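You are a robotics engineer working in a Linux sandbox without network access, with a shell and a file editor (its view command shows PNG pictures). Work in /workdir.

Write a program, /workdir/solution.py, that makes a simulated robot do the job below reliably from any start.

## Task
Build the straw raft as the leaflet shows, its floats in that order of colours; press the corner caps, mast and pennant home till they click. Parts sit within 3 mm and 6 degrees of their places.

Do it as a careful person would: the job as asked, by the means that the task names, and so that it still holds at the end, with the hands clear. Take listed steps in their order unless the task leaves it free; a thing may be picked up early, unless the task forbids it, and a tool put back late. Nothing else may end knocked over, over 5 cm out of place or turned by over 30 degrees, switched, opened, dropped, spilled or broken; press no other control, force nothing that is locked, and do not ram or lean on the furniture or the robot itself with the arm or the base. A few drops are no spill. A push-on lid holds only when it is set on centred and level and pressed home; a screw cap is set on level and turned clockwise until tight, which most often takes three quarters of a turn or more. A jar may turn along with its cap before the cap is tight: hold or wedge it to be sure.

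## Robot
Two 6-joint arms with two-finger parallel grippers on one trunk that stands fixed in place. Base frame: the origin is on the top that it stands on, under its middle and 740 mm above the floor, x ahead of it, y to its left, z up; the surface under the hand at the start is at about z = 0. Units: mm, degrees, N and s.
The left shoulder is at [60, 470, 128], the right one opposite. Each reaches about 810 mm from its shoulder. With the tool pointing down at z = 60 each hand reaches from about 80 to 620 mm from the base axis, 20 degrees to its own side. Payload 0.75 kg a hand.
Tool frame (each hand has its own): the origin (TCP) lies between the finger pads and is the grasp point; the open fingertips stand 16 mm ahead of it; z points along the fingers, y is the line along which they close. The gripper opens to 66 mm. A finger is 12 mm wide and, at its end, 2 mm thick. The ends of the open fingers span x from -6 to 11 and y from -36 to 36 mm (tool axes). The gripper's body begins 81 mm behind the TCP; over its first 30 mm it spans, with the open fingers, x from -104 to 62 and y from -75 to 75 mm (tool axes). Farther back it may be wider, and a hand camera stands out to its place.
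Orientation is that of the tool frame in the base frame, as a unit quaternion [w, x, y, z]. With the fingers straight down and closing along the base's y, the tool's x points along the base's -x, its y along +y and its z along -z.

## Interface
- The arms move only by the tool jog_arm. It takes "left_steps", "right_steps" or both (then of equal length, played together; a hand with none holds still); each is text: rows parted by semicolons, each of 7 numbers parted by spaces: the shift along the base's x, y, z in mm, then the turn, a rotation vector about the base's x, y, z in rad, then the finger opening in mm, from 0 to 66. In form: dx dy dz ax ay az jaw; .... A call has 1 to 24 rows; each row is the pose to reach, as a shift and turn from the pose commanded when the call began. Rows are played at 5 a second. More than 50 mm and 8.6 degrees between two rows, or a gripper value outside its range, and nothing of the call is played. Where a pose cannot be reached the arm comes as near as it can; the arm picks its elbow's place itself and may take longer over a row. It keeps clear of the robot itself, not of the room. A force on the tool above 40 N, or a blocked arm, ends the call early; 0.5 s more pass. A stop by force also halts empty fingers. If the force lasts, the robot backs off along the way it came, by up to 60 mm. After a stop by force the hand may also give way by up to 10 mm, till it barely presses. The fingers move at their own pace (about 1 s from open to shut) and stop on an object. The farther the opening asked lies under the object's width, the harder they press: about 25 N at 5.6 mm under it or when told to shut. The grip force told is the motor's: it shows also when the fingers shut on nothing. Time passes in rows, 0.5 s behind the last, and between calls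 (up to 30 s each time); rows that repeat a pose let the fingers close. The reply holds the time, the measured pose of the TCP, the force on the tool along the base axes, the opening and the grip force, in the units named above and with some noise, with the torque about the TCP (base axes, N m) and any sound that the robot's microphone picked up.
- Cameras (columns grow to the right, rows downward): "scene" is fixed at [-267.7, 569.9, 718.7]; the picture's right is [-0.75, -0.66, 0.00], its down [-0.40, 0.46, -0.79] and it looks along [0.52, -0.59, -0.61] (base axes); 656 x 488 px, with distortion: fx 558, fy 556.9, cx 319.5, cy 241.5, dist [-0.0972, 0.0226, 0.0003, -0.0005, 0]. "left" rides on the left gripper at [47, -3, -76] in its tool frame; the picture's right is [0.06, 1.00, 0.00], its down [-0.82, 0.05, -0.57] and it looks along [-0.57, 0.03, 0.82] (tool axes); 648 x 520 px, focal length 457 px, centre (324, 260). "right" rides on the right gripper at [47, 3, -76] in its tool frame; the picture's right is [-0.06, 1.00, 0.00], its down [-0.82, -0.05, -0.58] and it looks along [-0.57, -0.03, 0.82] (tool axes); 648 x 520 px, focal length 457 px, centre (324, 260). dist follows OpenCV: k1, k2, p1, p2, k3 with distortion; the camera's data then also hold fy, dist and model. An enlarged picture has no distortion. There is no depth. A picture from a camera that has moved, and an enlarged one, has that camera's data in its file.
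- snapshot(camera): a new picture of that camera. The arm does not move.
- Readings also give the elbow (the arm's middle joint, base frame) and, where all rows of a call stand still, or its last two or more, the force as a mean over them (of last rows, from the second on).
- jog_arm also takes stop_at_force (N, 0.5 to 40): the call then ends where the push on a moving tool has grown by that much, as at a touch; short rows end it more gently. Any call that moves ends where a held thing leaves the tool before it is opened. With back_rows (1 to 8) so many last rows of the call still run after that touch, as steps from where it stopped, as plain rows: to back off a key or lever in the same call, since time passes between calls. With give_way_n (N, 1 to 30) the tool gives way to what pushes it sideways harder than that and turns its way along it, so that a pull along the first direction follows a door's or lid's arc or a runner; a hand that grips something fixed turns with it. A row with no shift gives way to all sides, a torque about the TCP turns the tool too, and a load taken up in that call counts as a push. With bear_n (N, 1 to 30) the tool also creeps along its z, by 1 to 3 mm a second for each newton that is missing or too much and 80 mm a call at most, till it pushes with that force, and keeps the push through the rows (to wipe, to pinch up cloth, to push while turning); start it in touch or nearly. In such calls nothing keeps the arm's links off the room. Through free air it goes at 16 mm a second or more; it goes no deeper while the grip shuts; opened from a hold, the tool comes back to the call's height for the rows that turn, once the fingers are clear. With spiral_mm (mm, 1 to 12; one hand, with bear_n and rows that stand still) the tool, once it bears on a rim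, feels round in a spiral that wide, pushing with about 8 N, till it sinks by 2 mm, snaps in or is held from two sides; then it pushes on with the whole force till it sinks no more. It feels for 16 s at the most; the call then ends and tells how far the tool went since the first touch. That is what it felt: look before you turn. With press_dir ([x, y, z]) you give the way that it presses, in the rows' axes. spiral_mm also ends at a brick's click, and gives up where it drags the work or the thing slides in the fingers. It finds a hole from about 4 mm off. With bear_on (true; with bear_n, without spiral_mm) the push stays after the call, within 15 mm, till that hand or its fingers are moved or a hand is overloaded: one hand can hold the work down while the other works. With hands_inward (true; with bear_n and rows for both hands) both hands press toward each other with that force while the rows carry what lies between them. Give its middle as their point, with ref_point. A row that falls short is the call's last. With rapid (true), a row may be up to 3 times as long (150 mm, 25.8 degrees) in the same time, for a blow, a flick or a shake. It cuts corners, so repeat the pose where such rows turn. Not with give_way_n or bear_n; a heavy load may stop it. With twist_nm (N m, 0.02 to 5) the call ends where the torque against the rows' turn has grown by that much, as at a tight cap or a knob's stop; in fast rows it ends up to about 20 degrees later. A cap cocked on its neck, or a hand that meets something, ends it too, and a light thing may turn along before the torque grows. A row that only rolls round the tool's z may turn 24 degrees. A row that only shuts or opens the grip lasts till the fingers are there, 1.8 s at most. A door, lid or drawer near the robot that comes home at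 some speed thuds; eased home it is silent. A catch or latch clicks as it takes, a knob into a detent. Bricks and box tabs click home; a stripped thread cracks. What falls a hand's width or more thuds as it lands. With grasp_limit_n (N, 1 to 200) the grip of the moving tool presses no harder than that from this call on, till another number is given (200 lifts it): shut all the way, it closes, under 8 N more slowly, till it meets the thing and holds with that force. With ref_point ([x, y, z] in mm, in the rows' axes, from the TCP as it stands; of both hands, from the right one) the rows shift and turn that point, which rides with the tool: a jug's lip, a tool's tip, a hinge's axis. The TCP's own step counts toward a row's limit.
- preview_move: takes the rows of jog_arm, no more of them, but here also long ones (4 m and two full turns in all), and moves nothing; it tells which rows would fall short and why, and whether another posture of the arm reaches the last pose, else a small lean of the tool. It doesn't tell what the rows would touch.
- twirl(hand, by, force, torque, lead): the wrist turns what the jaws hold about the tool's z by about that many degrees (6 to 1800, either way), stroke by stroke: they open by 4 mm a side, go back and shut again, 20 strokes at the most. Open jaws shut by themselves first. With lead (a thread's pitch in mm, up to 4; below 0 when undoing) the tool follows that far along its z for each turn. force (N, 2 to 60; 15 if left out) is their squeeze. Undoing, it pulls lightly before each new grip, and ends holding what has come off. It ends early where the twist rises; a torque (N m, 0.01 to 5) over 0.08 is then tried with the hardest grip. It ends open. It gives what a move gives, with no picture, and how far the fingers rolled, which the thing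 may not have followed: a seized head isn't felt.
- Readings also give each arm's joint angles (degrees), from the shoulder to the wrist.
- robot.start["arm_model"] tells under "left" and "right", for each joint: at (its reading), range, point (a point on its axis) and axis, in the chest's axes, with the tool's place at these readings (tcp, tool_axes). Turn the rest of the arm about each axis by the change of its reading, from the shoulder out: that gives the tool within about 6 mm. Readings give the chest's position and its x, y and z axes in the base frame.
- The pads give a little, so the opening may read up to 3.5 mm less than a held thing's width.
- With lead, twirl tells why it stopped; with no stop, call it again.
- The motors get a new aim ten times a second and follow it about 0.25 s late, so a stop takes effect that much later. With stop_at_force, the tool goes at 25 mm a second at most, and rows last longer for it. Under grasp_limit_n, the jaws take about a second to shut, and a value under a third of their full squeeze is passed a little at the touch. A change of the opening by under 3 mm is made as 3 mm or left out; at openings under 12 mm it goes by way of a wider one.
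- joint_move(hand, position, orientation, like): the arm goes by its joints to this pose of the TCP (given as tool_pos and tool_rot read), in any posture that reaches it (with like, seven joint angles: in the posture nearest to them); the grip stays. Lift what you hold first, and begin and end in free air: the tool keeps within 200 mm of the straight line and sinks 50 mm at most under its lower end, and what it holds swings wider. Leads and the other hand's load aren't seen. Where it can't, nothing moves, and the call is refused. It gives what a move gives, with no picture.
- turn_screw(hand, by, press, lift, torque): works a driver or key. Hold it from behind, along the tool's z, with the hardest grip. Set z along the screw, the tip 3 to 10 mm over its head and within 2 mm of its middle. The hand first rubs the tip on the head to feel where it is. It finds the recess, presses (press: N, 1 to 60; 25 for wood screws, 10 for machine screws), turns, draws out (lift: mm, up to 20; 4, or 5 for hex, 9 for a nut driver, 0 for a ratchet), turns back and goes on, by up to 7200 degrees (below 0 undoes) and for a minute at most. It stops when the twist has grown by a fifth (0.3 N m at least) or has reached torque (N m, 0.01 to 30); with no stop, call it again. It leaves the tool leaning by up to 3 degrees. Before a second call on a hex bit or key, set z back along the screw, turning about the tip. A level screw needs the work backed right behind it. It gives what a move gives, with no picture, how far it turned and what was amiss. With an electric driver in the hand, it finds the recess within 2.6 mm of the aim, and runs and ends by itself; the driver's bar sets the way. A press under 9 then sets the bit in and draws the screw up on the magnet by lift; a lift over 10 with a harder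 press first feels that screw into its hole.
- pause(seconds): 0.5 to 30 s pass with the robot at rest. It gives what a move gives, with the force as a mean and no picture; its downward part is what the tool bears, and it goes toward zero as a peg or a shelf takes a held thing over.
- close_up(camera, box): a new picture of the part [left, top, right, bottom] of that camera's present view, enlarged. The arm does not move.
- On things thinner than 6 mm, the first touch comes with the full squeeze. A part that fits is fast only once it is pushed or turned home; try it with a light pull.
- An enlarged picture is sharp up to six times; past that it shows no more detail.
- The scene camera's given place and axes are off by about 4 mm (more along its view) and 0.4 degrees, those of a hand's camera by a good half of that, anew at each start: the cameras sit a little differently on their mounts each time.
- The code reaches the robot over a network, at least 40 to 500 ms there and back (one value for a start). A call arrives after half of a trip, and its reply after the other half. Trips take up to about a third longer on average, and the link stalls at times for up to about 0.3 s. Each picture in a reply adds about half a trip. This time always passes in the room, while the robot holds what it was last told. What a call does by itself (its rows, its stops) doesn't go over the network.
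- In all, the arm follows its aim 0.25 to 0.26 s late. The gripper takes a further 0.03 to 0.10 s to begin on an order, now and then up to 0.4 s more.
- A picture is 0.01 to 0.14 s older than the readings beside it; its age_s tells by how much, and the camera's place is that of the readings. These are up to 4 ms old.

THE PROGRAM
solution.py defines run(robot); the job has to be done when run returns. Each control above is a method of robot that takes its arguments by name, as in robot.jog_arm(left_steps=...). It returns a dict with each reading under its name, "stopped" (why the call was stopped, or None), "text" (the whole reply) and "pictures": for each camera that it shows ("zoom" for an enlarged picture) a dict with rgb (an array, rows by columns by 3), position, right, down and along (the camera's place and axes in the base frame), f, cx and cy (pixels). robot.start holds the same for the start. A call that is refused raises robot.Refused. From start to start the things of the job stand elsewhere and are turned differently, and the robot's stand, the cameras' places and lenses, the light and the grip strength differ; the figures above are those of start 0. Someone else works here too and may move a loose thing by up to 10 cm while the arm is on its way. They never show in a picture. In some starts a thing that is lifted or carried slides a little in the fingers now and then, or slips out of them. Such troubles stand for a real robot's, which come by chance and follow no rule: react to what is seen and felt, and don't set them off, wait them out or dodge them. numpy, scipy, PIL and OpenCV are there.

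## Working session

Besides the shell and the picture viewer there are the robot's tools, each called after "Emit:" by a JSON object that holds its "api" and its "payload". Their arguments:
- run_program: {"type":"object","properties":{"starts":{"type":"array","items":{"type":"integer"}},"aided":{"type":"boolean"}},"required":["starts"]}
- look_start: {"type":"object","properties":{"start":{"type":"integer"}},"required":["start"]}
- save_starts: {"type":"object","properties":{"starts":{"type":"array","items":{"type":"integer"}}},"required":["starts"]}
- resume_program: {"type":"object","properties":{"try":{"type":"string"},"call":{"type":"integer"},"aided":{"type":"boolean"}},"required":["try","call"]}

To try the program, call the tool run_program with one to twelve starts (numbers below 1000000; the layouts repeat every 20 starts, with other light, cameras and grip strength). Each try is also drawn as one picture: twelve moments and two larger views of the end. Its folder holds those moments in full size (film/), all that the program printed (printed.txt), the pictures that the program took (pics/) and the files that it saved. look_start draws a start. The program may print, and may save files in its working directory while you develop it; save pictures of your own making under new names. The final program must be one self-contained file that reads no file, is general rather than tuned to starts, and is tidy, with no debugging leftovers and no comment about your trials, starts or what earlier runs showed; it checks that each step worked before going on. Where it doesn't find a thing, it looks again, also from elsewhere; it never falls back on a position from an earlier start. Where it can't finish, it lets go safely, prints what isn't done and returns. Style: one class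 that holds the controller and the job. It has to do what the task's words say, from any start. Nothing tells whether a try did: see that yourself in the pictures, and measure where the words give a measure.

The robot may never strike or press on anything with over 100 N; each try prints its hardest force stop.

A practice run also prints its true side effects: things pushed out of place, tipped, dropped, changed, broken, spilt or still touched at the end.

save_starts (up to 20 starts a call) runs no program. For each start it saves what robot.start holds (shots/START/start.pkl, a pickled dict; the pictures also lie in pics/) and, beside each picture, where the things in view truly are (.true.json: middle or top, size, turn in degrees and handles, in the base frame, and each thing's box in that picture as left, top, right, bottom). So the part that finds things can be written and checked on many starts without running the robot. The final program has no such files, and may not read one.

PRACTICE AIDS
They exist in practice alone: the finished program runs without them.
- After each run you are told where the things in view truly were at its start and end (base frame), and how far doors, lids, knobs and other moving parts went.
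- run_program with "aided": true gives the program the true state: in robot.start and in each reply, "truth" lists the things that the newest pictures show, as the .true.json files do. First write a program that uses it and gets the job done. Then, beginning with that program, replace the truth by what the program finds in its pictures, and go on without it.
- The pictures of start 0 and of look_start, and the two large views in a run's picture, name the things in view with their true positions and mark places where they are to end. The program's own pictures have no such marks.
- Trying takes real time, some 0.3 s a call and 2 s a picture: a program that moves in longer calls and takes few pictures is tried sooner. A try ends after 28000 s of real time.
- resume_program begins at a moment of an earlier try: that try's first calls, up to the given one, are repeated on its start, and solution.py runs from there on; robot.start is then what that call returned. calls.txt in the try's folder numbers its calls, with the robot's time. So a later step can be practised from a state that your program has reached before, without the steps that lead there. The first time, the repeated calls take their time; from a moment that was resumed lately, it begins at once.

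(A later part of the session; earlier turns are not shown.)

```bash
cd /workdir && cat src/b_vision.py src/c_kit.py
```

```text
# ---------------------------------------------------------------- pictures
# A colour is a stretch in the plane of log(red / green) and log(blue / green), measured from the board's wood,
# which takes out the camera's cast. Hiders are (shape, pose in the camera's frame, whether it is black).

COLOURS = {
    "white": ((-0.16, 0.16), (-0.06, 0.17)), "wood": ((-0.02, 0.03), (0.09, -0.14)),
    "brown": ((0.21, -0.13), (0.42, -0.42)), "orange": ((0.42, -0.55), (0.85, -1.20)),
    "yellow": ((0.03, -0.65), (0.08, -1.60)), "red": ((0.75, 0.03), (1.50, 0.10)),
    "green": ((-0.38, -0.12), (-0.90, -0.65)), "blue": ((-0.40, 0.60), (-0.85, 0.95)),
    "purple": ((0.22, 0.62), (0.48, 1.05)), "pink": ((0.22, 0.32), (0.55, 0.38)),
}
WIDE = Record(f=457.0, centre=np.array([323.5, 259.5]), size=np.array([648, 520]))


def tint(rgb):
    light = np.log(rgb + 6)
    return light[..., 0] - light[..., 1], light[..., 2] - light[..., 1]


def likeness(view, rgb, colour):
    """How surely each pixel has that colour, from 0 to 1."""
    light = rgb.max(-1) / view.wood.max()
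    a, b = (own - wood for own, wood in zip(tint(rgb), tint(view.wood)))
    if colour == "black":
        return np.clip((0.68 - light) / 0.25, 0, 1) * np.clip((0.42 - np.hypot(a + 0.1, b - 0.25)) / 0.15, 0, 1)
    apart = {}
    for name, ((a0, b0), (a1, b1)) in COLOURS.items():
        t = np.clip(((a - a0) * (a1 - a0) + (b - b0) * (b1 - b0)) / ((a1 - a0) ** 2 + (b1 - b0) ** 2), 0, 1)
        apart[name] = np.hypot(a - a0 - t * (a1 - a0), b - b0 - t * (b1 - b0))
    own = apart.pop(colour)
    sure = np.clip(0.5 + (np.min(list(apart.values()), axis=0) - own) / 0.1, 0, 1)
    return sure * np.clip((light - (0.3 if colour == "white" else 0.08)) / 0.15, 0, 1)


def wood_of(rgb):
    """The colour of the board in a picture that shows much of it: the warmer of its pale surfaces."""
    a, b = tint(rgb)
    pale = (np.abs(a - b - 0.4) < 0.3) & (np.abs(a + b + 0.08) < 0.2) & (rgb.max(-1) > 70)
    if pale.mean() < 0.02:
        return np.median(rgb, axis=(0, 1))
    return np.median(rgb[pale & (a - b >= np.median((a - b)[pale]))], axis=0)


def project(view, points):
    """Pixels of points given in the camera's frame."""
    return points[..., :2] / np.maximum(points[..., 2:], 1e-3) * view.f + view.centre


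def sight_lines(view, pixels):
    return np.c_[(pixels - view.centre) / view.f, np.ones(len(pixels))]


def in_picture(view, points, margin=4):
    pixels = project(view, points)
    return (points[..., 2] > 15) & np.all((pixels > margin) & (pixels < view.size - margin), axis=-1)


def read(image, pixels):
    """The image's values at those pixels."""
    u, v = np.moveaxis(np.clip(pixels + 0.5, 0, np.array(image.shape[1::-1]) - 1).astype(int), -1, 0)
    return image[v, u]


def hidden(hiders, points, black=False):
    """Which points (in the camera's frame) are hidden; a black thing is also lost before another black one."""
    lost = np.zeros(len(points), bool)
    for part, T, is_black in hiders:
        back = inv(T)
        lost[~lost] = blocked(part, back[:3, 3], carry(back, points[~lost]), 9.0 if black and is_black else 0.99)
    return lost


def silhouette(view, hiders):
    """The pixels that these shapes cover, with a margin."""
    mask = np.zeros(view.rgb.shape[:2], np.uint8)
    for part, T, _ in hiders:
        for s in part.solids:
            corners = carry(T, s.corners)
            if corners[:, 2].max() > 15:
                corners[:, 2] = np.maximum(corners[:, 2], 5)
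                cv2.fillConvexPoly(mask, cv2.convexHull(np.rint(project(view, corners)).astype(np.int32)), 1)
    return cv2.dilate(mask, np.ones((7, 7))) > 0


def edge_samples(view, kind, T, hiders):
    """The edge points that the view should show of a thing whose pose in the camera's frame is T."""
    eye, columns = inv(T)[:3, 3], []
    for number, (part, colour) in enumerate(kind.parts):
        place, tangent, out, off, crease = contours(part, eye)
        keep = in_picture(view, carry(T, place))
        keep &= np.linalg.norm(np.cross(tangent, unit(place - eye)), axis=1) > 0.25
        keep[keep] = ~blocked(kind.body, eye, (place + 0.4 * off)[keep])
        place, tangent, out, crease = (column[keep] for column in (place, tangent, out, crease))
        across = unit(np.cross(tangent, place - eye))
        across *= np.where((across * out).sum(1) < 0, -1, 1)[:, None]
        seen = carry(T, place)
        beside = across * (2.5 * seen[:, 2:] / view.f)
        sides = carry(T, np.vstack([place + 1.5 * beside, place - 1.5 * beside]))
        keep = ~hidden(hiders, sides, colour == "black").reshape(2, -1).any(0)
        inner = crease | blocked(part, eye, place + beside, 9.0)
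        normal = unit((across @ T[:3, :3].T)[:, :2])
        columns.append([c[keep] for c in (place, project(view, seen), normal, inner, np.full(len(place), number))])
    place, pixel, normal, inner, owner = (np.concatenate(column) for column in zip(*columns))
    return Record(place=place, pixel=pixel, normal=normal, inner=inner, owner=owner)


def edge_scores(view, kind, samples, reach):
    """Along each sample's normal: the contrast, and how well each spot passes for that edge."""
    offsets = np.arange(-reach - 4, reach + 5)
    tangent = samples.normal[:, ::-1] * (1, -1)
    profile = 0
    for side in (-1.2, 0, 1.2):
        spots = (samples.pixel + side * tangent)[:, None] + offsets[:, None] * samples.normal[:, None]
        profile = profile + cv2.remap(view.rgb, spots.astype(np.float32), None, cv2.INTER_LINEAR,
                                      borderMode=cv2.BORDER_REPLICATE) / 3
    contrast = np.linalg.norm(profile[:, 4:-2] - profile[:, 2:-4], axis=2)
    level = np.linalg.norm(profile, axis=2) + 1
    suits = np.zeros(contrast.shape)
    for number, (_, colour) in enumerate(kind.parts):
        mine = samples.owner == number
        like = likeness(view, profile[mine], colour)
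        inside, outside = np.maximum(like[:, :-6], like[:, 1:-5]), np.minimum(like[:, 6:], like[:, 5:-1])
        brighter = np.log(level[mine, :-6] / level[mine, 6:]) * {"white": 1, "black": -0.4}.get(colour, 0)
        suits[mine] = np.where(samples.inner[mine, None], 0.6 * np.maximum(inside, outside),
                               inside * (1 - 0.85 * outside * np.clip(1 - brighter / 0.2, 0, 1)))
    strength = contrast / (4 + 0.07 * level[:, 3:-3])
    return contrast, suits * strength ** 2 / (1 + strength ** 2)


def edge_peaks(contrast, score, reach):
    """The best three edges along each normal: offsets in pixels, and scores."""
    before, here, after = contrast[:, :-2], contrast[:, 1:-1], contrast[:, 2:]
    peak = (here > before) & (here >= after)
    offset = np.arange(-reach, reach + 1) + 0.5 * (after - before) / np.maximum(2 * here - before - after, 1e-6)
    score = score[:, 1:-1] * peak
    best = np.argsort(-score, axis=1)[:, :3]
    score = np.take_along_axis(score, best, 1)
    return np.where(score > 0, np.take_along_axis(offset, best, 1), 0), score


def edge_rates(view, samples, T):
    """How far each sample has gone along its normal at pose T, and its rates for a step of T."""
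    seen = carry(T, samples.place)
    gone = ((project(view, seen) - samples.pixel) * samples.normal).sum(1)
    pull = np.c_[samples.normal, -(samples.normal * seen[:, :2]).sum(1) / seen[:, 2]] * (view.f / seen[:, 2:])
    pull = pull @ T[:3, :3]
    return gone, np.c_[pull, np.cross(samples.place, pull)]


def edge_weights(view, samples, share):
    """The samples' weight matrix as a diagonal less one rank: an outline may look a little swollen as a whole."""
    weight = share / ((0.45 + 0.15 * view.zoom) ** 2 * max(1.0, share.sum() / 40))
    outline = weight * ~samples.inner
    return weight, outline / np.sqrt(outline.sum() + 1 / (0.3 + 0.1 * view.zoom) ** 2)


def best_step(score, rates, strayed, root, reach, dice):
    """A random search, then a sweep along each axis, for the step that lays the most samples on edges."""
    some = slice(None, None, len(rates) // 500 + 1)
    score, rates, origin = score[some].astype(np.float32), rates[some] @ root, np.linalg.solve(root, strayed)

    def ranked(tries):
        columns = np.clip(np.rint(tries @ rates.T).astype(int) + reach + 1, 0, score.shape[1] - 1)
        worth = soft[np.arange(len(rates)), columns].mean(1) - 0.002 * ((tries + origin) ** 2).sum(1)
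        return tries[np.argsort(-worth)]

    best, spread = np.zeros(6), np.eye(6) * min(1.2, reach / 2 / np.linalg.norm(rates, axis=1).max())
    for blur in reach / np.array([7, 10, 14, 20, 30]):
        soft = cv2.GaussianBlur(cv2.dilate(score, np.ones((1, 2 * int(blur) + 1))), (0, 1), max(blur, 0.7))
        soft[:, [0, -1]] = 0
        elite = ranked(best + np.vstack([np.zeros(6), dice.normal(size=(500, 6))]) @ spread.T)[:20]
        best = elite[0]
        spread = np.linalg.cholesky((elite - best).T @ (elite - best) / 20 + 0.02 * spread @ spread.T)
    for axis in unit(np.linalg.inv(root).T):
        best = ranked(best + np.outer(np.linspace(-3, 3, 81), axis))[0]
    return root @ best


def fit_edges(view, kind, expected, doubt, hiders, start=None):
    """Fits a thing's pose (in the camera's frame; doubt is its covariance) to the edges in the picture. Gives the
    pose, what the picture tells of it (an information matrix) and how well the edges match; None if too few show."""
    firmness, root, dice = np.linalg.inv(doubt), np.linalg.cholesky(doubt), np.random.default_rng(0)
    T, reach = (expected, None) if start is None else (start, 5)
    for _ in range(7):
        samples = edge_samples(view, kind, T, hiders)
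        if len(samples.place) < kind.enough:
            return None
        rates = edge_rates(view, samples, T)[1]
        if reach is None:
            reach = int(np.clip(2.5 * np.linalg.norm(rates @ root, axis=1).max(), 4, 60))
        contrast, score = edge_scores(view, kind, samples, reach)
        if reach > 5:
            T = T @ step(best_step(score, rates, unstep(inv(expected) @ T), root, reach, dice))
            reach = reach // 2 if reach > 20 else 5
            continue
        offset, score = edge_peaks(contrast, score, reach)
        for width in np.array([2.5, 1.8, 1.2, 0.9, 0.9]) * view.zoom ** 0.3:
            gone, rates = edge_rates(view, samples, T)
            miss = offset - gone[:, None]
            share = score / (1 + (miss / width) ** 2) ** 2
            best = share.argmax(1)[:, None]
            miss, share = np.take_along_axis(miss, best, 1)[:, 0], np.take_along_axis(share, best, 1)[:, 0]
            weight, swell = edge_weights(view, samples, share)
            weighted = rates.T * weight - np.outer(rates.T @ swell, swell)
            info = weighted @ rates
            T = T @ step(np.linalg.solve(info + firmness, weighted @ miss - firmness @ unstep(inv(expected) @ T)))
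        if np.percentile(np.abs(gone), 90) < 1.0:
            break
    met = (np.abs(miss) < 1.7 * width) & (share > 0.1)
    outline = ~samples.inner if (~samples.inner).sum() >= 8 else np.ones(len(met), bool)
    return Record(pose=T, info=info, match=met[outline].mean(), worth=share.mean(), samples=samples, share=share)


def darker_pit(view, kind, T):
    """Above 0 if the thing's hole looks dark where this pose puts it, below 0 if it doesn't."""
    if kind.pit is None or angle(-(T @ kind.pit)[:3, 3], (T @ kind.pit)[:3, 2]) > 72:
        return 0.0
    hole, face = (np.percentile(read(view.rgb, project(view, carry(T @ kind.pit, spokes(16) * radius))).sum(1), rank)
                  for radius, rank in ((3.0, 30), (6.8, 50)))
    return float(np.clip(0.72 - hole / face, -0.2, 0.2))


def guess_pose(view, kind, rest, camera, like, blob, ground, dice):
    """The pose, resting on the map of the ground, that lays the thing best on a blob of pixels; and how well."""
    probes = carry(rest, kind.probes)
    poses, size = about(2, dice.uniform(0, 360, 2000)), np.ptp(probes[:, :2], axis=0).max()
    pinned = carry(poses, probes[dice.integers(len(probes), size=(len(poses), 1))])[:, 0]
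    rays = sight_lines(view, blob[dice.integers(len(blob), size=len(poses))]) @ camera[:3, :3].T
    level = np.full(len(poses), BOARD_TOP)
    for _ in range(2):
        along = (level + pinned[:, 2] - camera[2, 3]) / np.minimum(rays[:, 2], -0.05)
        poses[:, :2, 3] = (camera[:3, 3] + rays * along[:, None] - pinned)[:, :2]
        level = ground[cells(carry(poses, probes))].max(1)
    for spread in (5.0, 2.5, 1.2, 0):
        poses[:, 2, 3] = ground[cells(carry(poses, probes))].max(1)
        seen = carry(inv(camera) @ poses, probes)
        cover = np.where(in_picture(view, seen), read(like, project(view, seen)), 0.3).mean(1)
        best = np.argsort(-cover)[:20]
        if not spread:
            return poses[best[0]] @ rest, cover[best[0]]
        nudges = about(2, dice.normal(0, spread * 115 / size, (30, 20)))
        nudges[..., :2, 3] = dice.normal(0, spread, (30, 20, 2))
        nudges[0] = np.eye(4)
        poses = (poses[best] @ nudges).reshape(-1, 4, 4)


def resting_doubt(kind, T, ground):
    """The doubt of a guessed pose: on uneven ground a thing may lie lower, and lean."""
    probes = carry(T, kind.probes)
    uneven = np.ptp(ground[cells(probes[:, None] + 3 * spokes(4))])
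    axes = T[:3, np.argsort(-np.abs(T[2, :3]))[1]]
    level = pose(shift=carry(T, kind.centre)) @ about(2, heading(axes))
    length, breadth = np.ptp(carry(inv(level), probes)[:, :2], axis=0)
    leans = np.minimum(1.5 + 35 * uneven / np.array([breadth, length]), 12)
    turn = np.clip(250 / max(length, breadth), 2, 15)
    return doubt_at(doubt_of((3.5, 3.5, 0.8 + 0.5 * uneven), (*leans, turn)), inv(level) @ T)
# ---------------------------------------------------------------- the kit

BOARD_TOP = 8.6
FINGERTIP, PAD_MIDDLE = 15.5, 3.3
SPINS = about(2, np.arange(0, 360, 15))
HALF_TURNS = about(2, np.array([0, 180]))
LYING = about(1, 90)
PAD = np.array([PAD_MIDDLE, 0, FINGERTIP - 4])
PAD_POINTS = PAD + [(-15, 0, 0), (15, 0, 0)]
BOARD_SPOTS = np.array(list(product(range(-145, 106, 15), range(-350, 351, 15), [0])), float)

USUAL = dict(
    rests=[np.eye(4)],          # how it may lie on level ground
    lays=[0],                   # which of these it may be put down in
    twins=np.eye(4)[None],      # the turns that leave it the same
    turns=(0,),                 # the turns on the ground that leave it nearly the same
    pit=None,                   # the mouth of a hole that tells its ends apart
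    mates=[(0, 0, 0)],          # the points that have to meet the seat
    width=0.0, squeeze=200,     # between the jaws, and their greatest force
    enough=14, match=0.5,       # so many edge points have to be in view, and this share of them has to fit
    shown=0.8, trust=1.0)       # the share that has to be in view to find it, and the weight of its edges


def grip(point, lean, spin=0, lead=4.0, lowest=None, cost=0.0):
    """The tool's pose in a thing's frame, and a cost. It comes from the thing's top, leaning about the line of its
    jaws; the fingertips end a lead past the point, or their lowest corner at that height."""
    tool = at(*point) @ about(2, spin) @ about(1, 180 + lean) @ at(-PAD_MIDDLE, 0, lead - FINGERTIP)
    if lowest is not None:
        tool[2, 3] += lowest - carry(tool, [(PAD_MIDDLE + x, 0, FINGERTIP) for x in (-5, 5)])[:, 2].min()
    return tool, cost


def kind_of(parts, marked=None, unseen=(), grips=(), **traits):
    """A kind of thing: its coloured parts, of which the first few may be marked as those to find it by,
    its solids that give no edges, its grips, and the traits in which it is not as usual."""
    body = shape([s for part in [p for p, _ in parts] + list(unseen) for s in part.solids])
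    mark = shape([s for part, _ in parts[:marked] for s in part.solids])
    size = np.ptp(np.vstack([s.corners for s in body.solids]), axis=0).max()
    probes, cloud = skin(mark, max(2.5, size / 60)), skin(body, max(5.0, size / 30))
    return Record(parts=parts, colour=parts[0][1], body=body, size=size, cloud=cloud,
                  probes=probes[np.random.default_rng(0).permutation(len(probes))[:120]],
                  centre=(cloud.min(0) + cloud.max(0)) / 2, area=sum(s.hull.area for s in mark.solids) / 4,
                  grips=np.array([g for g, _ in grips]), costs=np.array([c for _, c in grips]), **{**USUAL, **traits})


def frame_kind():
    parts = []
    for s in (1, -1):
        parts += [box((-97, 97), (82 * s, 104 * s), (0, 8.1)), box((82.1 * s, 91.9 * s), (-85, 85), (0, 5.1)),
                  box((-77.7, 77.7), (101.2 * s, 104 * s), (1, 16.3))]
        parts += [block([(x + e * half, y * s, z) for e in (1, -1) for y in (82, 99.9)
                         for half, z in ((6.5, 1), (6.5, 15.3), (4.6, 18.6))]) for x in range(-78, 79, 26)]
        for e in (1, -1):
            parts += [box((79 * e, 96.9 * e), (82.1 * s, 99.8 * s), (1, 20.9)),
                      moved(at(87 * e, 91 * s, 0), turned([(4, 17), (4, 39.1), (3.1, 40)]))]
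    return kind_of([(joined(*parts), "white")], enough=120, match=0.45, shown=0.6)


def board_kind():
    slab = box((-154.4, 114), (-360, 360), (-BOARD_TOP, 0), 8)
    rails = [box((-140, 100), (y - 4, y + 4), (0, 8.5)) for y in (180, 320)]
    rails += [box((x - 4, x + 4), (-295, -140), (0, 8.5)) for x in (-50, 60)]
    stand = moved(at(-40, -335, 0), turned([(11.5, 0), (11.5, 22)]))
    return kind_of([(slab, "wood")], unseen=rails + [stand], enough=30, match=0.4, trust=0.1,
                   floor=shape([s for part in [slab] + rails for s in part.solids]))


def leaflet_kind():
    def sheet(half):
        return block([(x + back, y, z) for x, z in ((0, 0), (149, 266)) for y in (-half, half) for back in (0, 1)], 8)

    return kind_of([(sheet(210), "white")], unseen=[moved(at(1, 0, -1), sheet(225))], enough=20, trust=0.02)


def float_kind(colour):
    straw = moved(LYING, turned([(5.9, -99.8), (5.9, 99.8)], 4))
    grips = [grip((x, 0, 0), lean, lowest=-4.0, cost=(x / 25) ** 2) for x in range(-40, 41, 20)
             for lean in range(-50, 51, 10)]
    return kind_of([(straw, colour)], rests=[at(0, 0, 6)], twins=HALF_TURNS, width=12, squeeze=12, grips=grips,
                   mates=[(-91, 0, 0), (91, 0, 0)], enough=25)


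def bar_kind():
    bar = joined(box((-98, 98), (-9, 9), (0, 8)), turned([(4, 1), (4, 19), (3, 20)]),
                 *[moved(at(x, 0, 0), bore(4.5, 8)) for x in (-87, 87)])
    grips = [grip((x, 0, 4), lean, lowest=2.0, cost=(x / 25) ** 2) for x in range(-60, 61, 15)
             for lean in range(-50, 51, 10)]
    rests = [np.eye(4), at(0, 0, 1) @ about(0, 25), at(0, 0, 9) @ about(0, 90)]
    return kind_of([(bar, "green")], rests=rests, twins=HALF_TURNS, width=18, grips=grips,
                   mates=[(-87, 0, 0), (87, 0, 0)], enough=30)


def deck_kind():
    deck = joined(box((-103, 103), (-23, 23), (0, 6)), moved(at(-45, 0, 0), turned([(8, 1), (8, 20.5), (6.5, 22)])),
                  moved(at(25, 0, 0), turned([(8.3, 1), (8.3, 22)])), moved(at(25, 0, 0), bore(5.5, 22)),
                  *[moved(at(x, 0, 0), bore(4.5, 6)) for x in (-91, 91)])
    grips = [grip((x, 0, 3), lean, spin, lowest=1.2, cost=(x / 20) ** 2) for x in range(-45, 46, 15)
             for lean in range(-50, 51, 10) for spin in (0, 180)]
    return kind_of([(deck, "brown")], turns=(0, 180), pit=at(25, 0, 22), width=46, grips=grips,
                   mates=[(-91, 0, 0), (91, 0, 0)], enough=40)


def cap_kind():
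    cap = joined(turned([(8, 0), (8, 15.5), (6.5, 17)]), bore(5.5, 0, -1))
    grips = [grip((0, 0, 11.5 if abs(lean) < 35 else 10 if abs(lean) < 90 else 7), lean, lead=3.5)
             for lean in range(-170, 181, 10)]
    rests = [np.eye(4), at(0, 0, 17) @ about(0, 180), at(-8.5, 0, 8) @ LYING]
    return kind_of([(cap, "black")], rests=rests, twins=SPINS, turns=(0, 180), pit=about(0, 180), width=16,
                   grips=grips, lays=[0, 2])


def ring_kind():
    grips = [grip((0, 0, 0), lean, lowest=-3.8) for lean in range(-40, 41, 10)]
    return kind_of([(torus(14.5, 5), "orange")], rests=[at(0, 0, 5.5)], twins=SPINS, width=39, grips=grips)


def mast_kind():
    mast = joined(turned([(3, 0), (4, 1), (4, 149), (3, 150)], 3), turned([(6.5, 28), (6.5, 32)]))
    grips = [grip((0, 0, z), side * lean, cost=(z - 44) / 15) for z in (44, 60, 80) for side in (1, -1)
             for lean in range(35, 86, 10)]
    return kind_of([(mast, "purple")], rests=[np.eye(4), at(-75, 0, 5) @ LYING], twins=SPINS, turns=(0, 180),
                   width=8, grips=grips)


def sail_kind():
    stripes = [box((7.4 * s, 46 * s), (-0.65, 0.65), z) for s in (1, -1) for z in ((17.6, 31.2), (44.8, 58.4))]
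    cloth = joined(turned([(7.2, 0), (7.2, 90)], 3), bore(4.6, 90), box((-46, 46), (-0.6, 0.6), (4, 72)))
    grips = [grip((0, 0, 83), lean, spin, lead=5) for lean in range(-70, 71, 10) for spin in range(0, 180, 15)]
    return kind_of([(joined(*stripes), "red"), (cloth, "white")], marked=1, twins=HALF_TURNS, turns=(0, 180),
                   rests=[np.eye(4), at(0, 45, 7.2) @ about(0, 90)], width=14.4, grips=grips, match=0.4,
                   mates=[(-8, 0, 0), (8, 0, 0)], enough=40)


def pennant_kind():
    flag = block([(x, y, z) for y in (-0.65, 0.65) for x, z in ((6, 4), (6, 22), (36, 14))], 1.5)
    pennant = joined(turned([(7, 0), (7, 22.5), (5.5, 24)]), flag, bore(5.3, 0, -1))
    grips = [grip((0, 0, 15), lean, spin + skew, cost=abs(skew) / 20) for lean in range(-70, 71, 10)
             for spin in (0, 180) for skew in (-12, 0, 12)]
    rests = [np.eye(4)] + [at(0, 12 * s, 7) @ about(0, 90 * s) @ about(2, -10 * s) for s in (1, -1)]
    return kind_of([(pennant, "pink")], rests=rests, width=14, grips=grips)


def seat_of(name, on, point, entry, turn=0, click=False):
    """A part's place: a point on what carries it, its turn on the frame, and how far above it the fit begins."""
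    return Record(name=name, on=on, point=point, entry=entry, turn=turn, click=click)


KINDS = {"frame": frame_kind(), "board": board_kind(), "leaflet": leaflet_kind(),
         **{f"{colour} float": float_kind(colour) for colour in ("red", "yellow", "blue")},
         "bar": bar_kind(), "cap": cap_kind(), "deck": deck_kind(), "ring": ring_kind(), "mast": mast_kind(),
         "sail": sail_kind(), "pennant": pennant_kind()}

FLOAT_ORDER = ("red", "yellow", "blue", "blue", "yellow", "red")
STEPS = [
    [seat_of(f"{colour} float", "frame", (65 - 26 * n, 0, 14), 10.6, 90) for n, colour in enumerate(FLOAT_ORDER)],
    [seat_of("bar", "frame", (0, y, 21), 19) for y in (91, -91)],
    [seat_of("cap", "frame", (x, y, 29), 11, click=True) for x in (87, -87) for y in (91, -91)],
    [seat_of("deck", "bar", (0, 0, 8), 12, -90)],
    [seat_of("ring", "deck", (-45, 0, 11.3), 16)],
    [seat_of("mast", "deck", (25, 0, 6), 16, click=True)],
    [seat_of("sail", "mast", (0, 0, 32), 118, 90)],
    [seat_of("pennant", "mast", (0, 0, 134), 16, -90, click=True)],
]
```

```bash
cd /workdir && cat src/d_arm.py && sed -n 1,400p src/e_job.py
```

```text
# ---------------------------------------------------------------- the arms and the room they have

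SHOULDERS = {"left": (60, 470, 128), "right": (60, -470, 128)}
JOINT_AXES = (2, 1, 1, 0, 1, 0)
JOINT_RANGE = np.array([(-150, -95, 32, -110, 12, -168), (150, 66, 172, 110, 121, 168)])
FRICTION = np.array([0.2, 0.85, 0.3, 0.02, 0.02, 0.02])     # how far a joint's command leads it while it moves
TURNABOUT = np.array([0.04, 0.35, 0.1, 0.05, 0.05, 0.05])   # the least move that is worth reversing a joint for
OPEN = 66.0

FINGER = block([(x, y, FINGERTIP) for x in (-1.7, 8.3) for y in (-0.1, 1.46)]
               + [(x, y, -30) for x in (-17.9, 17.4) for y in (4.4, 21.4)], 1.5)
FINGER_ROOT = shape(box((-27, 33), (4.5, 27), (-81, -29.5)).solids)
PALM = shape([box(*span).solids[0] for span in (
    ((-35, 35), (-75, 75), (-111, -81)), ((35, 62), (-20, 20), (-100, -81)),
    ((-122, -35), (-32, 32), (-155, -95)), ((-38, 38), (-38, 38), (-215, -111)))])
ARM_BASE, UPPER_ARM, FOREARM = (shape(box(*span, 50).solids) for span in (
    ((-130, 65), (-65, 65), (-128, 25)), ((-30, 75), (-35, 35), (0, 330)), ((-20, 300), (-35, 35), (-28, 28))))
TRUNK = shape(turned([(55, 0), (55, 600)], 50).solids)
FINGER_POINTS, ROOT_POINTS, PALM_POINTS = skin(FINGER, 4), skin(FINGER_ROOT, 12), skin(PALM, 12)
COARSE_POINTS = [skin(part, 30) for part in (FINGER, PALM, UPPER_ARM, FOREARM)]
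MIRROR = np.diag([1.0, -1, 1, 1])
FINGERS = {1: (FINGER, FINGER_ROOT), -1: (block(carry(MIRROR, FINGER.solids[0].corners), 1.5), moved(MIRROR, FINGER_ROOT))}

CELL, CORNER, CELLS = 2.0, np.array([-140.0, -660.0]), np.array([470, 660])


def mount_of(name):
    """A hand camera's drawn pose in its tool's frame."""
    side = 1 if name == "left" else -1
    along = unit((-0.5738, 0.0349 * side, 0.8182))
    down = unit(np.cross(along, (0.0604 * side, 0.9982, 0)))
    return pose(np.c_[np.cross(down, along), down, along], (47, -2.85 * side, -75.9))


def links(q):
    """The frames of the six joints and of the tool, seen from the shoulder."""
    q = np.moveaxis(np.asarray(q, float), -1, 0)
    frames = [about(2, q[0])]
    for link in (about(1, q[1]), at(60, 0, 300) @ about(1, q[2] - 90), about(0, q[3]),
                 at(300, 0, 0) @ about(1, q[4]), about(0, q[5]), at(200, 0, 0) @ about(1, 90)):
        frames.append(frames[-1] @ link)
    return frames


def joints_for(tools):
    """The joint angles for tool poses seen from the shoulder; out of reach, the elbow comes out straight."""
    x, y, z = np.moveaxis(tools[..., :3, 3] - 200 * tools[..., :3, 2], -1, 0)
    upper, bend, span = np.hypot(300, 60), np.arctan2(60, 300), np.sqrt(x * x + y * y + z * z)
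    inner = np.arccos(np.clip((upper ** 2 + span ** 2 - 300 ** 2) / (2 * upper * span), -1, 1))
    elbow = np.arccos(np.clip((span ** 2 - upper ** 2 - 300 ** 2) / (2 * upper * 300), -1, 1))
    arm = np.degrees([np.arctan2(y, x), np.arctan2(np.hypot(x, y), z) - inner - bend, elbow + bend])
    wrist = about(1, 90 - arm[1] - arm[2]) @ about(2, -arm[0]) @ tools @ about(1, -90)
    hand = np.degrees([np.arctan2(wrist[..., 1, 0], -wrist[..., 2, 0]), np.arccos(np.clip(wrist[..., 0, 0], -1, 1)),
                       np.arctan2(wrist[..., 0, 1], wrist[..., 0, 2])])
    return np.moveaxis(np.concatenate([arm, hand]), 0, -1)


def strain(q):
    """How awkward each posture is; infinite beyond the joints' range."""
    spare = np.minimum(q - JOINT_RANGE[0], JOINT_RANGE[1] - q)
    cost = (np.maximum(1 - spare / (20, 8, 20, 30, 15, 15), 0) ** 2).sum(-1) * 2
    return np.where(spare.min(-1) > 0, cost + (q[..., 3] / 70) ** 2 + (q[..., 5] / 170) ** 2, np.inf)


def paired(points, jaw):
    """Points of one finger, as those of both at that opening."""
    points = points + (0, jaw / 2, 0)
    return np.vstack([points, points * (1, -1, 1)])


def cells(points):
    index = np.clip((points[..., :2] - CORNER) / CELL + 0.5, 0, CELLS - 1).astype(int)
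    return index[..., 0], index[..., 1]


def relief(shapes):
    """A map of the height of the shapes (with their poses) over the table."""
    top = np.zeros(CELLS, np.float32)
    for part, T in shapes:
        for s in part.solids:
            corners = carry(T, s.corners)
            (i0, i1), (j0, j1) = cells(np.array([corners.min(0) - CELL, corners.max(0) + 2 * CELL]))
            normals = s.planes[:, :3] @ T[:3, :3].T
            room = normals @ T[:3, 3] - s.planes[:, 3] + np.hypot(*normals[:, :2].T)
            room = room - np.outer(CORNER[0] + CELL * np.arange(i0, i1), normals[:, 0])[:, None]
            room = room - np.outer(CORNER[1] + CELL * np.arange(j0, j1), normals[:, 1])
            rise = np.where(np.abs(normals[:, 2]) < 1e-3, 1e-3, normals[:, 2])
            upper, lower = (room / rise)[..., rise > 0].min(-1), (room / rise)[..., rise < 0].max(-1)
            top[i0:i1, j0:j1] = np.maximum(top[i0:i1, j0:j1], np.where(upper >= lower, upper, 0))
    return top


def widened(top, margin):
    return cv2.dilate(top, cv2.getStructuringElement(cv2.MORPH_ELLIPSE, (2 * int(margin / CELL) + 1,) * 2))


def headroom(top, points):
    """How far the lowest of each set of points stays above the map."""
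    return (points[..., 2] - top[cells(points)]).min(-1)
# ---------------------------------------------------------------- the controller and the job

WOBBLE = doubt_of(0.25, 0.04)       # what the arm's model leaves unexplained, anew in each posture
TINY = doubt_of(0.02, 0.005)
BACK_OFF = 55                       # from a grip to the pose where the hand looks at it
HOVER = 14                          # from where a fit begins up to where the part is measured
TALLEST = 170                       # a hand that searches keeps above this
REGRIP = 9                          # the cost of putting a part down on its way
SEARCH_SPOTS = [(-130, -260), (-100, 240), (-230, -60), (30, -260), (-230, 130), (-250, -270), (60, 170),
                (-80, -400), (60, -80), (-250, 290), (80, -380), (-340, -160), (-330, 100), (20, 350)]


class RaftBuilder:
    """The estimate of the scene, the control of both arms, and the job. Troubles are raised as RuntimeError."""

    def __init__(self, robot):
        self.robot, self.dice = robot, np.random.default_rng(0)
        self.nodes, self.doubt = [], np.zeros((0, 0))
        self.arms = [self.new_arm(name) for name in SHOULDERS]
        names = ["frame", "board", "leaflet"] + [seat.name for seats in STEPS for seat in seats]
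        self.things = [self.new_node(name=name, kind=KINDS[name], known=False, seat=None) for name in names]
        self.frame, self.board, self.leaflet, *self.parts = self.things
        self.note(robot.start)

    # ------------------------------------------------------------ the estimate
    # Each node has a pose in its parent's frame and six rows in one covariance matrix.

    def new_node(self, place=np.eye(4), parent=None, doubt=TINY, **more):
        slot = slice(len(self.doubt), len(self.doubt) + 6)
        self.doubt = block_diag(self.doubt, doubt)
        self.nodes.append(Record(slot=slot, pose=place, parent=parent, rates=np.eye(6), **more))
        return self.nodes[-1]

    def new_arm(self, name):
        base = self.new_node(at(*SHOULDERS[name]), None, doubt_of(7, 0.6))
        chain = self.new_node(parent=base, doubt=np.eye(6) * 2.5 ** 2)
        tool = self.new_node(parent=chain, doubt=WOBBLE)
        camera = self.new_node(mount_of(name), tool, doubt_of(2.5, 0.3))
        return Record(name=name, base=base, chain=chain, tool=tool, camera=camera, readings=np.zeros(6),
                      offsets=np.zeros(6), slack=np.zeros(6), jaw=OPEN, held=None, wood=None)

    def note(self, reply):
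        """Takes in the readings of a reply."""
        for arm in self.arms:
            w, *xyz = reply[f"{arm.name}_tool_rot"]
            shift = np.subtract(reply[f"{arm.name}_tool_pos"], SHOULDERS[arm.name])
            before, arm.readings = arm.readings, joints_for(pose(Rotation.from_quat([*xyz, w]).as_matrix(), shift))
            arm.width, arm.force = reply[f"{arm.name}_gripper_width"], np.array(reply[f"{arm.name}_force"])
            kept, slot = np.exp(-np.abs(arm.readings - before).max() / 15), arm.tool.slot
            arm.tool.pose = step(kept * unstep(arm.tool.pose))
            self.doubt[slot] *= kept
            self.doubt[:, slot] *= kept
            self.doubt[slot, slot] += (1 - kept ** 2) * WOBBLE
            self.refresh(arm)
        return reply

    def refresh(self, arm):
        arm.q = arm.readings + arm.offsets
        *joints, arm.chain.pose = links(arm.q)
        arm.chain.rates = np.radians([adjoint(inv(arm.chain.pose) @ joint)[:, 3 + axis]
                                      for joint, axis in zip(joints, JOINT_AXES)]).T

    def where(self, node):
        return np.eye(4) if node is None else self.where(node.parent) @ node.pose

    def rates_of(self, node):
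        """How a node's pose in the room changes with each entry of the estimate."""
        if node is None:
            return np.zeros((6, len(self.doubt)))
        rates = adjoint(inv(node.pose)) @ self.rates_of(node.parent)
        rates[:, node.slot] += node.rates
        return rates

    def between(self, origin, node):
        """A node's pose as seen from another, and its rates."""
        T = inv(self.where(origin)) @ self.where(node)
        return T, self.rates_of(node) - adjoint(inv(T)) @ self.rates_of(origin)

    def doubt_between(self, origin, node):
        rates = self.between(origin, node)[1]
        return rates @ self.doubt @ rates.T + TINY

    def absorb(self, origin, node, T, info):
        """Moves the estimate so that the node lies at T from the origin, and shrinks the doubt by that information."""
        rates = self.between(origin, node)[1]
        spread, seen = self.doubt @ rates.T, self.doubt_between(origin, node)
        for _ in range(2):
            change = spread @ np.linalg.solve(seen, unstep(inv(self.between(origin, node)[0]) @ T))
            for other in self.nodes:
                other.pose = other.pose @ step(change[other.slot])
            for arm in self.arms:
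                arm.offsets = arm.offsets + change[arm.chain.slot]
                self.refresh(arm)
        self.doubt -= spread @ np.linalg.solve(np.eye(6) + info @ seen, info) @ spread.T
        self.doubt = (self.doubt + self.doubt.T) / 2

    def put(self, thing, T, doubt, parent=None):
        """Begins a thing's estimate anew."""
        thing.pose, thing.parent, thing.known = T, parent, True
        self.doubt[thing.slot] = self.doubt[:, thing.slot] = 0
        self.doubt[thing.slot, thing.slot] = doubt

    def attach(self, thing, parent):
        """From now on the thing goes where that parent goes."""
        T, rates = self.between(parent, thing)
        spread = rates @ self.doubt
        self.doubt[thing.slot], self.doubt[:, thing.slot] = spread, spread.T
        self.doubt[thing.slot, thing.slot] = spread @ rates.T
        thing.pose, thing.parent = T, parent

    def loosen(self, thing, doubt):
        self.doubt[thing.slot, thing.slot] += doubt

    def other(self, arm):
        return self.arms[arm is self.arms[0]]

    def holder(self, thing):
        return next((arm for arm in self.arms if arm.held is thing), None)

    # ------------------------------------------------------------ seeing

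    def fingers(self, arm, width):
        """The fingers' shapes with their poses in the tool's frame."""
        return [(part, at(0, side * width / 2, 0)) for side, parts in FINGERS.items() for part in parts]

    def limbs(self, arm):
        joints, tool = [arm.base.pose @ joint for joint in links(arm.q)], self.where(arm.tool)
        return [(ARM_BASE, arm.base.pose), (UPPER_ARM, joints[1]), (FOREARM, joints[3]), (PALM, tool),
                *[(part, tool @ T) for part, T in self.fingers(arm, arm.width)]]

    def hiders(self, camera, but=(), arms=None):
        """All that may stand in a camera's way."""
        shapes = [(t.kind.body, self.where(t), t.name == "cap") for t in self.things if t.known and t not in but]
        shapes += [(part, T, True) for arm in arms or self.arms for part, T in self.limbs(arm)]
        return [(part, inv(camera) @ T, black) for part, T, black in shapes + [(TRUNK, np.eye(4), True)]]

    def view_of(self, arm, picture):
        rgb = cv2.GaussianBlur(picture["rgb"].astype(np.float32), (0, 0), 0.6)
        view = Record(arm=arm, rgb=rgb, size=np.array(rgb.shape[1::-1]), f=picture["f"], zoom=1.0,
                      centre=np.array([picture["cx"], picture["cy"]]) - 0.5, wood=arm.wood)
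        if self.board.known:
            camera = self.where(arm.camera)
            spots = carry(inv(camera) @ self.where(self.board), BOARD_SPOTS)
            spots = spots[in_picture(view, spots)]
            spots = spots[~hidden(self.hiders(camera), spots)]
            if len(spots) > 25:
                view.wood = arm.wood = np.median(read(rgb, project(view, spots)), axis=0)
        if view.wood is None:
            view.wood = wood_of(rgb)
        return view

    def look(self, arm):
        return self.view_of(arm, self.robot.snapshot(camera=arm.name)["pictures"][arm.name])

    def look_closely(self, wide, point, radius):
        """An enlarged picture of the room round a point of the wide one, in the same light."""
        seen = carry(inv(self.where(wide.arm.camera)), point)
        half = wide.size * min(max(radius * wide.f / seen[2] / wide.size[1], 0.1), 0.5)
        middle = np.clip(project(wide, seen), half, wide.size - half)
        left, top, right, bottom = (int(edge) for edge in (*(middle - half), *(middle + half)))
        reply = self.robot.close_up(camera=wide.arm.name, box=[left, top, right, bottom])
        picture = reply["pictures"]["zoom"]
        rgb = cv2.GaussianBlur(picture["rgb"].astype(np.float32), (0, 0), 1.0)
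        gain = np.median(rgb, axis=(0, 1)) / np.maximum(np.median(wide.rgb[top:bottom, left:right], axis=(0, 1)), 1)
        return Record(arm=wide.arm, rgb=rgb, size=np.array(rgb.shape[1::-1]), f=picture["f"], wood=wide.wood * gain,
                      centre=np.array([picture["cx"], picture["cy"]]) - 0.5, zoom=picture["f"] / wide.f)

    def track(self, view, thing, doubts=(TINY,)):
        """Measures a thing near its estimate, adding each doubt in turn till it fits.
        True if it is there, False if it should show and doesn't, None if too little of it can show."""
        camera, verdict = view.arm.camera, None
        hiders = self.hiders(self.where(camera), [thing])
        for doubt in doubts:
            fit = fit_edges(view, thing.kind, self.between(camera, thing)[0],
                            self.doubt_between(camera, thing) + doubt, hiders)
            if fit is None:
                break
            if fit.match > thing.kind.match:
                self.loosen(thing, doubt)
                self.absorb(camera, thing, fit.pose, fit.info * thing.kind.trust)
                return True
            verdict = False
        return verdict

    def ground(self, thing):
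        """A map of what that thing may lie on."""
        if thing is self.frame:
            return np.full(CELLS, BOARD_TOP, np.float32)
        raft = [(t.kind.body, self.where(t)) for t in self.things if t.seat or t is self.frame]
        return relief([(self.board.kind.floor, self.where(self.board))] + raft)

    def find(self, view, thing):
        """Looks in the whole picture for a thing of that kind besides the known ones: its pose, doubt and fit."""
        kind, camera, ground = thing.kind, self.where(view.arm.camera), self.ground(thing)
        hiders = self.hiders(camera, [thing])
        alike = [t.kind.body for t in self.things if t.kind.colour == kind.colour or t is self.leaflet]
        like = likeness(view, view.rgb, kind.colour)
        if kind.colour == "white":
            like *= cv2.morphologyEx(likeness(view, view.rgb, "wood"), cv2.MORPH_CLOSE, np.ones((61, 61)))
        like[silhouette(view, [h for h in hiders if h[2] or any(h[0] is body for body in alike)])] = 0.3
        mask = cv2.morphologyEx((like > 0.5).astype(np.uint8), cv2.MORPH_CLOSE, np.ones((5, 5)))
        _, labels, stats, middles = cv2.connectedComponentsWithStats(mask)
        for label in 1 + np.argsort(-stats[1:, 4])[:12]:
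            ray = camera[:3, :3] @ sight_lines(view, middles[[label]])[0]
            area = stats[label, 4] * (camera[2, 3] / max(-ray[2], 0.05) / view.f) ** 2
            if 0.1 < area / kind.area < 6:
                found = self.explain(view, thing, like, np.argwhere(labels == label)[:, ::-1], ground, hiders)
                if found:
                    return found
        return None

    def explain(self, view, thing, like, blob, ground, hiders):
        """The way of resting that explains a blob of pixels best, if any does."""
        kind, camera, options = thing.kind, self.where(view.arm.camera), []
        for rest in kind.rests:
            first, cover = guess_pose(view, kind, rest, camera, like, blob, ground, self.dice)
            middle = at(*carry(first, kind.centre))
            for turn in kind.turns if cover > 0.5 else ():
                T = middle @ about(2, turn) @ inv(middle) @ first
                probes = carry(inv(camera) @ T, kind.probes)
                shown = np.mean(in_picture(view, probes) & ~hidden([h for h in hiders if h[2]], probes))
                doubt = doubt_of(12, 3) if thing is self.frame else resting_doubt(kind, T, ground)
                fit = shown > kind.shown and fit_edges(view, kind, inv(camera) @ T, doubt, hiders)
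                if fit and fit.match > kind.match + 0.15:
                    options.append(Record(pose=T, doubt=doubt, fit=fit,
                                          worth=fit.worth + darker_pit(view, kind, fit.pose)))
            if options and options[-1].fit.match > 0.85 and view.zoom == 1:
                break
        return max(options, key=lambda option: option.worth, default=None)

    def discover(self, view, thing):
        """Finds a part in the picture and takes it into the estimate. How a cap lies is told from close up."""
        found = self.find(view, thing)
        if found and thing.name == "cap":
            view = self.look_closely(view, carry(found.pose, thing.kind.centre), 22)
            found = self.find(view, thing)
        if not found:
            return False
        self.put(thing, found.pose, found.doubt)
        thing.known = self.refit(view, thing, found.fit.pose)
        return thing.known

    def refit(self, view, thing, start):
        """Measures a thing that was found at that pose in the camera's frame."""
        camera = view.arm.camera
        fit = fit_edges(view, thing.kind, self.between(camera, thing)[0], self.doubt_between(camera, thing),
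                        self.hiders(self.where(camera), [thing]), start)
        if fit is None or fit.match < thing.kind.match:
            return False
        self.absorb(camera, thing, fit.pose, fit.info)
        return True

    def find_frame(self, view):
        """Finds the frame anywhere in the picture, be it new, or moved, or seen by an arm that is still far off."""
        found, was_known = self.find(view, self.frame), self.frame.known
        if not found:
            return False
        twin = HALF_TURNS[int(found.pose[:3, 0] @ self.frame.pose[:3, 0] < 0)]
        if not was_known:
            self.put(self.frame, found.pose @ twin, doubt_of((30, 30, 0.05), (0.02, 0.02, 5)))
        seen = self.refit(view, self.frame, found.fit.pose @ twin)
        self.frame.known = seen or was_known
        return seen

    def scan(self, view):
        """Measures all that the picture shows, and finds what is missing."""
        for thing in self.things:
            if thing.known and not self.holder(thing):
                loose = thing in self.parts and not thing.seat
                if self.track(view, thing, (TINY, doubt_of(3, 4)) if loose else (TINY,)) is False and loose:
                    thing.known = False
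        absent = set()
        for thing in self.parts:
            if not thing.known and thing.name not in absent and not self.discover(view, thing):
                absent.add(thing.name)

    # ------------------------------------------------------------ moving

    def posture(self, arm, tools):
        return joints_for(inv(arm.base.pose) @ tools @ inv(arm.tool.pose))

    def tools(self, arm, q):
        return arm.base.pose @ links(q)[-1] @ arm.tool.pose

    def jog(self, arm, rows, **options):
        text = "; ".join(" ".join(f"{number:.5f}" for number in (*row, arm.jaw)) for row in rows)
        try:
            reply = self.note(self.robot.jog_arm(**{f"{arm.name}_steps": text}, **options))
        except self.robot.Refused as refusal:
            raise RuntimeError(f"a move was refused: {refusal}") from refusal
        if arm.held and arm.width < arm.held.kind.width - 5:
            lost, arm.held = arm.held, None
            self.attach(lost, None)
            lost.known = False
            raise RuntimeError(f"the {lost.name} slipped out of the {arm.name} hand")
        if reply["stopped"]:
            arm.slack = np.zeros(6)
            raise RuntimeError(f"the {arm.name} arm was stopped: {reply['stopped']}")
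        return reply

    def play(self, arm, path, rest=0, pace=40):
        """Moves through these postures. Each joint's command leads it by its friction, the way it is to go."""
        last, aims = arm.readings, [arm.readings + arm.slack * FRICTION]
        for goal in np.array(path) - arm.offsets:
            change, last = goal - last, goal
            arm.slack = np.where(np.abs(change) > TURNABOUT, np.sign(change),
                                 np.clip(arm.slack + change / FRICTION, -1, 1))
            aim = goal + arm.slack * FRICTION
            strides = np.abs(steps_between(links(np.linspace(aims[-1], aim, 9))[-1]))
            count = 8 * max(np.linalg.norm(strides[:, :3], axis=1).max() / pace,
                            np.linalg.norm(strides[:, 3:], axis=1).max() / np.radians(7.5))
            aims += list(np.linspace(aims[-1], aim, int(count) + 2)[1:])
        poses = links(aims + aims[-1:] * rest)[-1]
        for first in range(0, len(poses) - 1, 22):
            self.jog(arm, np.vstack([steps_between(np.array([poses[first], T])) for T in poses[first + 1:first + 23]]))

    def line(self, arm, start, goal, spacing=20):
        """The postures along a straight way of the tool, after its start."""
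        count = int(np.linalg.norm(goal[:3, 3] - start[:3, 3]) / spacing) + 1
        turn = unstep(inv(start) @ goal)[3:]
        return [self.posture(arm, pose(start[:3, :3], start[:3, 3] + part * (goal - start)[:3, 3])
                             @ step(np.r_[0, 0, 0, part * turn])) for part in np.arange(1, count + 1) / count]

    def shift(self, arm, by, rest=0, spacing=12):
        """Moves the tool straight, as far as the arm reaches."""
        now = self.where(arm.tool)
        path = [q for q in self.line(arm, now, at(*by) @ now, spacing) if q[2] > 22]
        if path:
            self.play(arm, path, rest)

    def set_jaw(self, arm, opening, rows=2, **options):
        arm.jaw = opening
        self.jog(arm, np.zeros((rows, 6)), **options)

    def ease(self, arm, goal, way, short, points, within, stride=3.0):
        """Brings the tool, by its readings, along a way to stand that far short of the goal, with the given points
        of it within that much across. Gives how far it is from there along the way: it ends where it is held up."""
        lag, tries, start_force = 0.0, 0, arm.force @ way
        left, miss = self.offset(arm, goal, way, short, points)
        while (left > 0.8 or miss > within) and tries < 7:
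            advance = min(max(left, 0), max(stride, 0.6 * left if short or stride > 3 else stride))
            self.play(arm, [self.posture(arm, at(*way * (short + left - advance)) @ goal)])
            before, (left, miss) = left, self.offset(arm, goal, way, short, points)
            lag = max(lag + advance - (before - left), 0) if before - left < 0.4 * advance else 0
            tries += advance < 1.5
            if lag > 9 or arm.force @ way - start_force > 14 and lag > 0:
                break
        return left, miss

    def offset(self, arm, goal, way, short, points):
        off = carry(self.where(arm.tool), points) - carry(goal, points)
        return off.mean(0) @ way - short, np.linalg.norm(off - np.outer(off @ way, way), axis=1).max()

    def heights(self, but=None):
        """A map of all that stands in the room, but for what is held."""
        shapes = [(t.kind.body, self.where(t)) for t in self.things if t.known and t is not but and not self.holder(t)]
        return relief(shapes + [(TRUNK, np.eye(4))] + [(ARM_BASE, arm.base.pose) for arm in self.arms])

    def hand_points(self, arm):
        load = [carry(arm.held.pose, arm.held.kind.cloud)] if arm.held else []
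        return np.vstack([paired(np.vstack([FINGER_POINTS[::4], ROOT_POINTS]), arm.held.kind.width if arm.held else OPEN),
                          PALM_POINTS, *load])

    def arm_points(self, arm, q):
        """A few points all over an arm in that posture, with what it holds."""
        joints, (finger, palm, upper, fore) = arm.base.pose @ np.array(links(q)), COARSE_POINTS
        load = [carry(arm.held.pose, arm.held.kind.cloud[::6])] if arm.held else []
        hand = np.vstack([paired(finger, arm.width), paired(ROOT_POINTS[::6], arm.width), palm, *load])
        return np.vstack([carry(joints[-1], hand), carry(joints[1], upper), carry(joints[3], fore)])

    def gap(self, arm, q, others):
        return cdist(self.arm_points(arm, q), others).min()

    def route(self, arm, goal, floor=0):
        """Postures that lead to the goal clear of everything: straight up, across, and straight down."""
        top, hand = np.maximum(widened(self.heights(), 14), floor), self.hand_points(arm)
        others = self.arm_points(self.other(arm), self.other(arm).q)
        least = min(30, self.gap(arm, arm.q, others) - 2)

        def apart(postures):
            return all(np.isfinite(strain(q)) and self.gap(arm, q, others) > least for q in postures)

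        def free(a, b):
            postures = np.linspace(a, b, int(np.abs(b - a).max() / 1.5) + 2)
            return headroom(top, carry(self.tools(arm, postures), hand)).min() > 12 and apart(postures[1::2])

        def ways_up(q):
            tool = self.tools(arm, q)
            ways = [[q] + (self.line(arm, tool, at(0, 0, rise) @ tool, 30) if rise else [])
                    for rise in (0, 15, 30, 50, 80, 120, 170, 230)]
            return [way for way in ways if apart(way[1:]) and free(way[-1], way[-1])]

        pairs = sorted(product(ways_up(arm.q), ways_up(goal)), key=lambda pair: len(pair[0]) + len(pair[1]))
        if not pairs or not apart([goal]):
            return None
        for attempt in range(len(pairs) + 150):
            up, down = pairs[attempt % len(pairs)]
            corners = [up[-1], down[-1]]
            if attempt >= len(pairs):
                spread = np.array([25, 20, 20, 20, 25, 30]) * (0.3 + attempt / 120)
```

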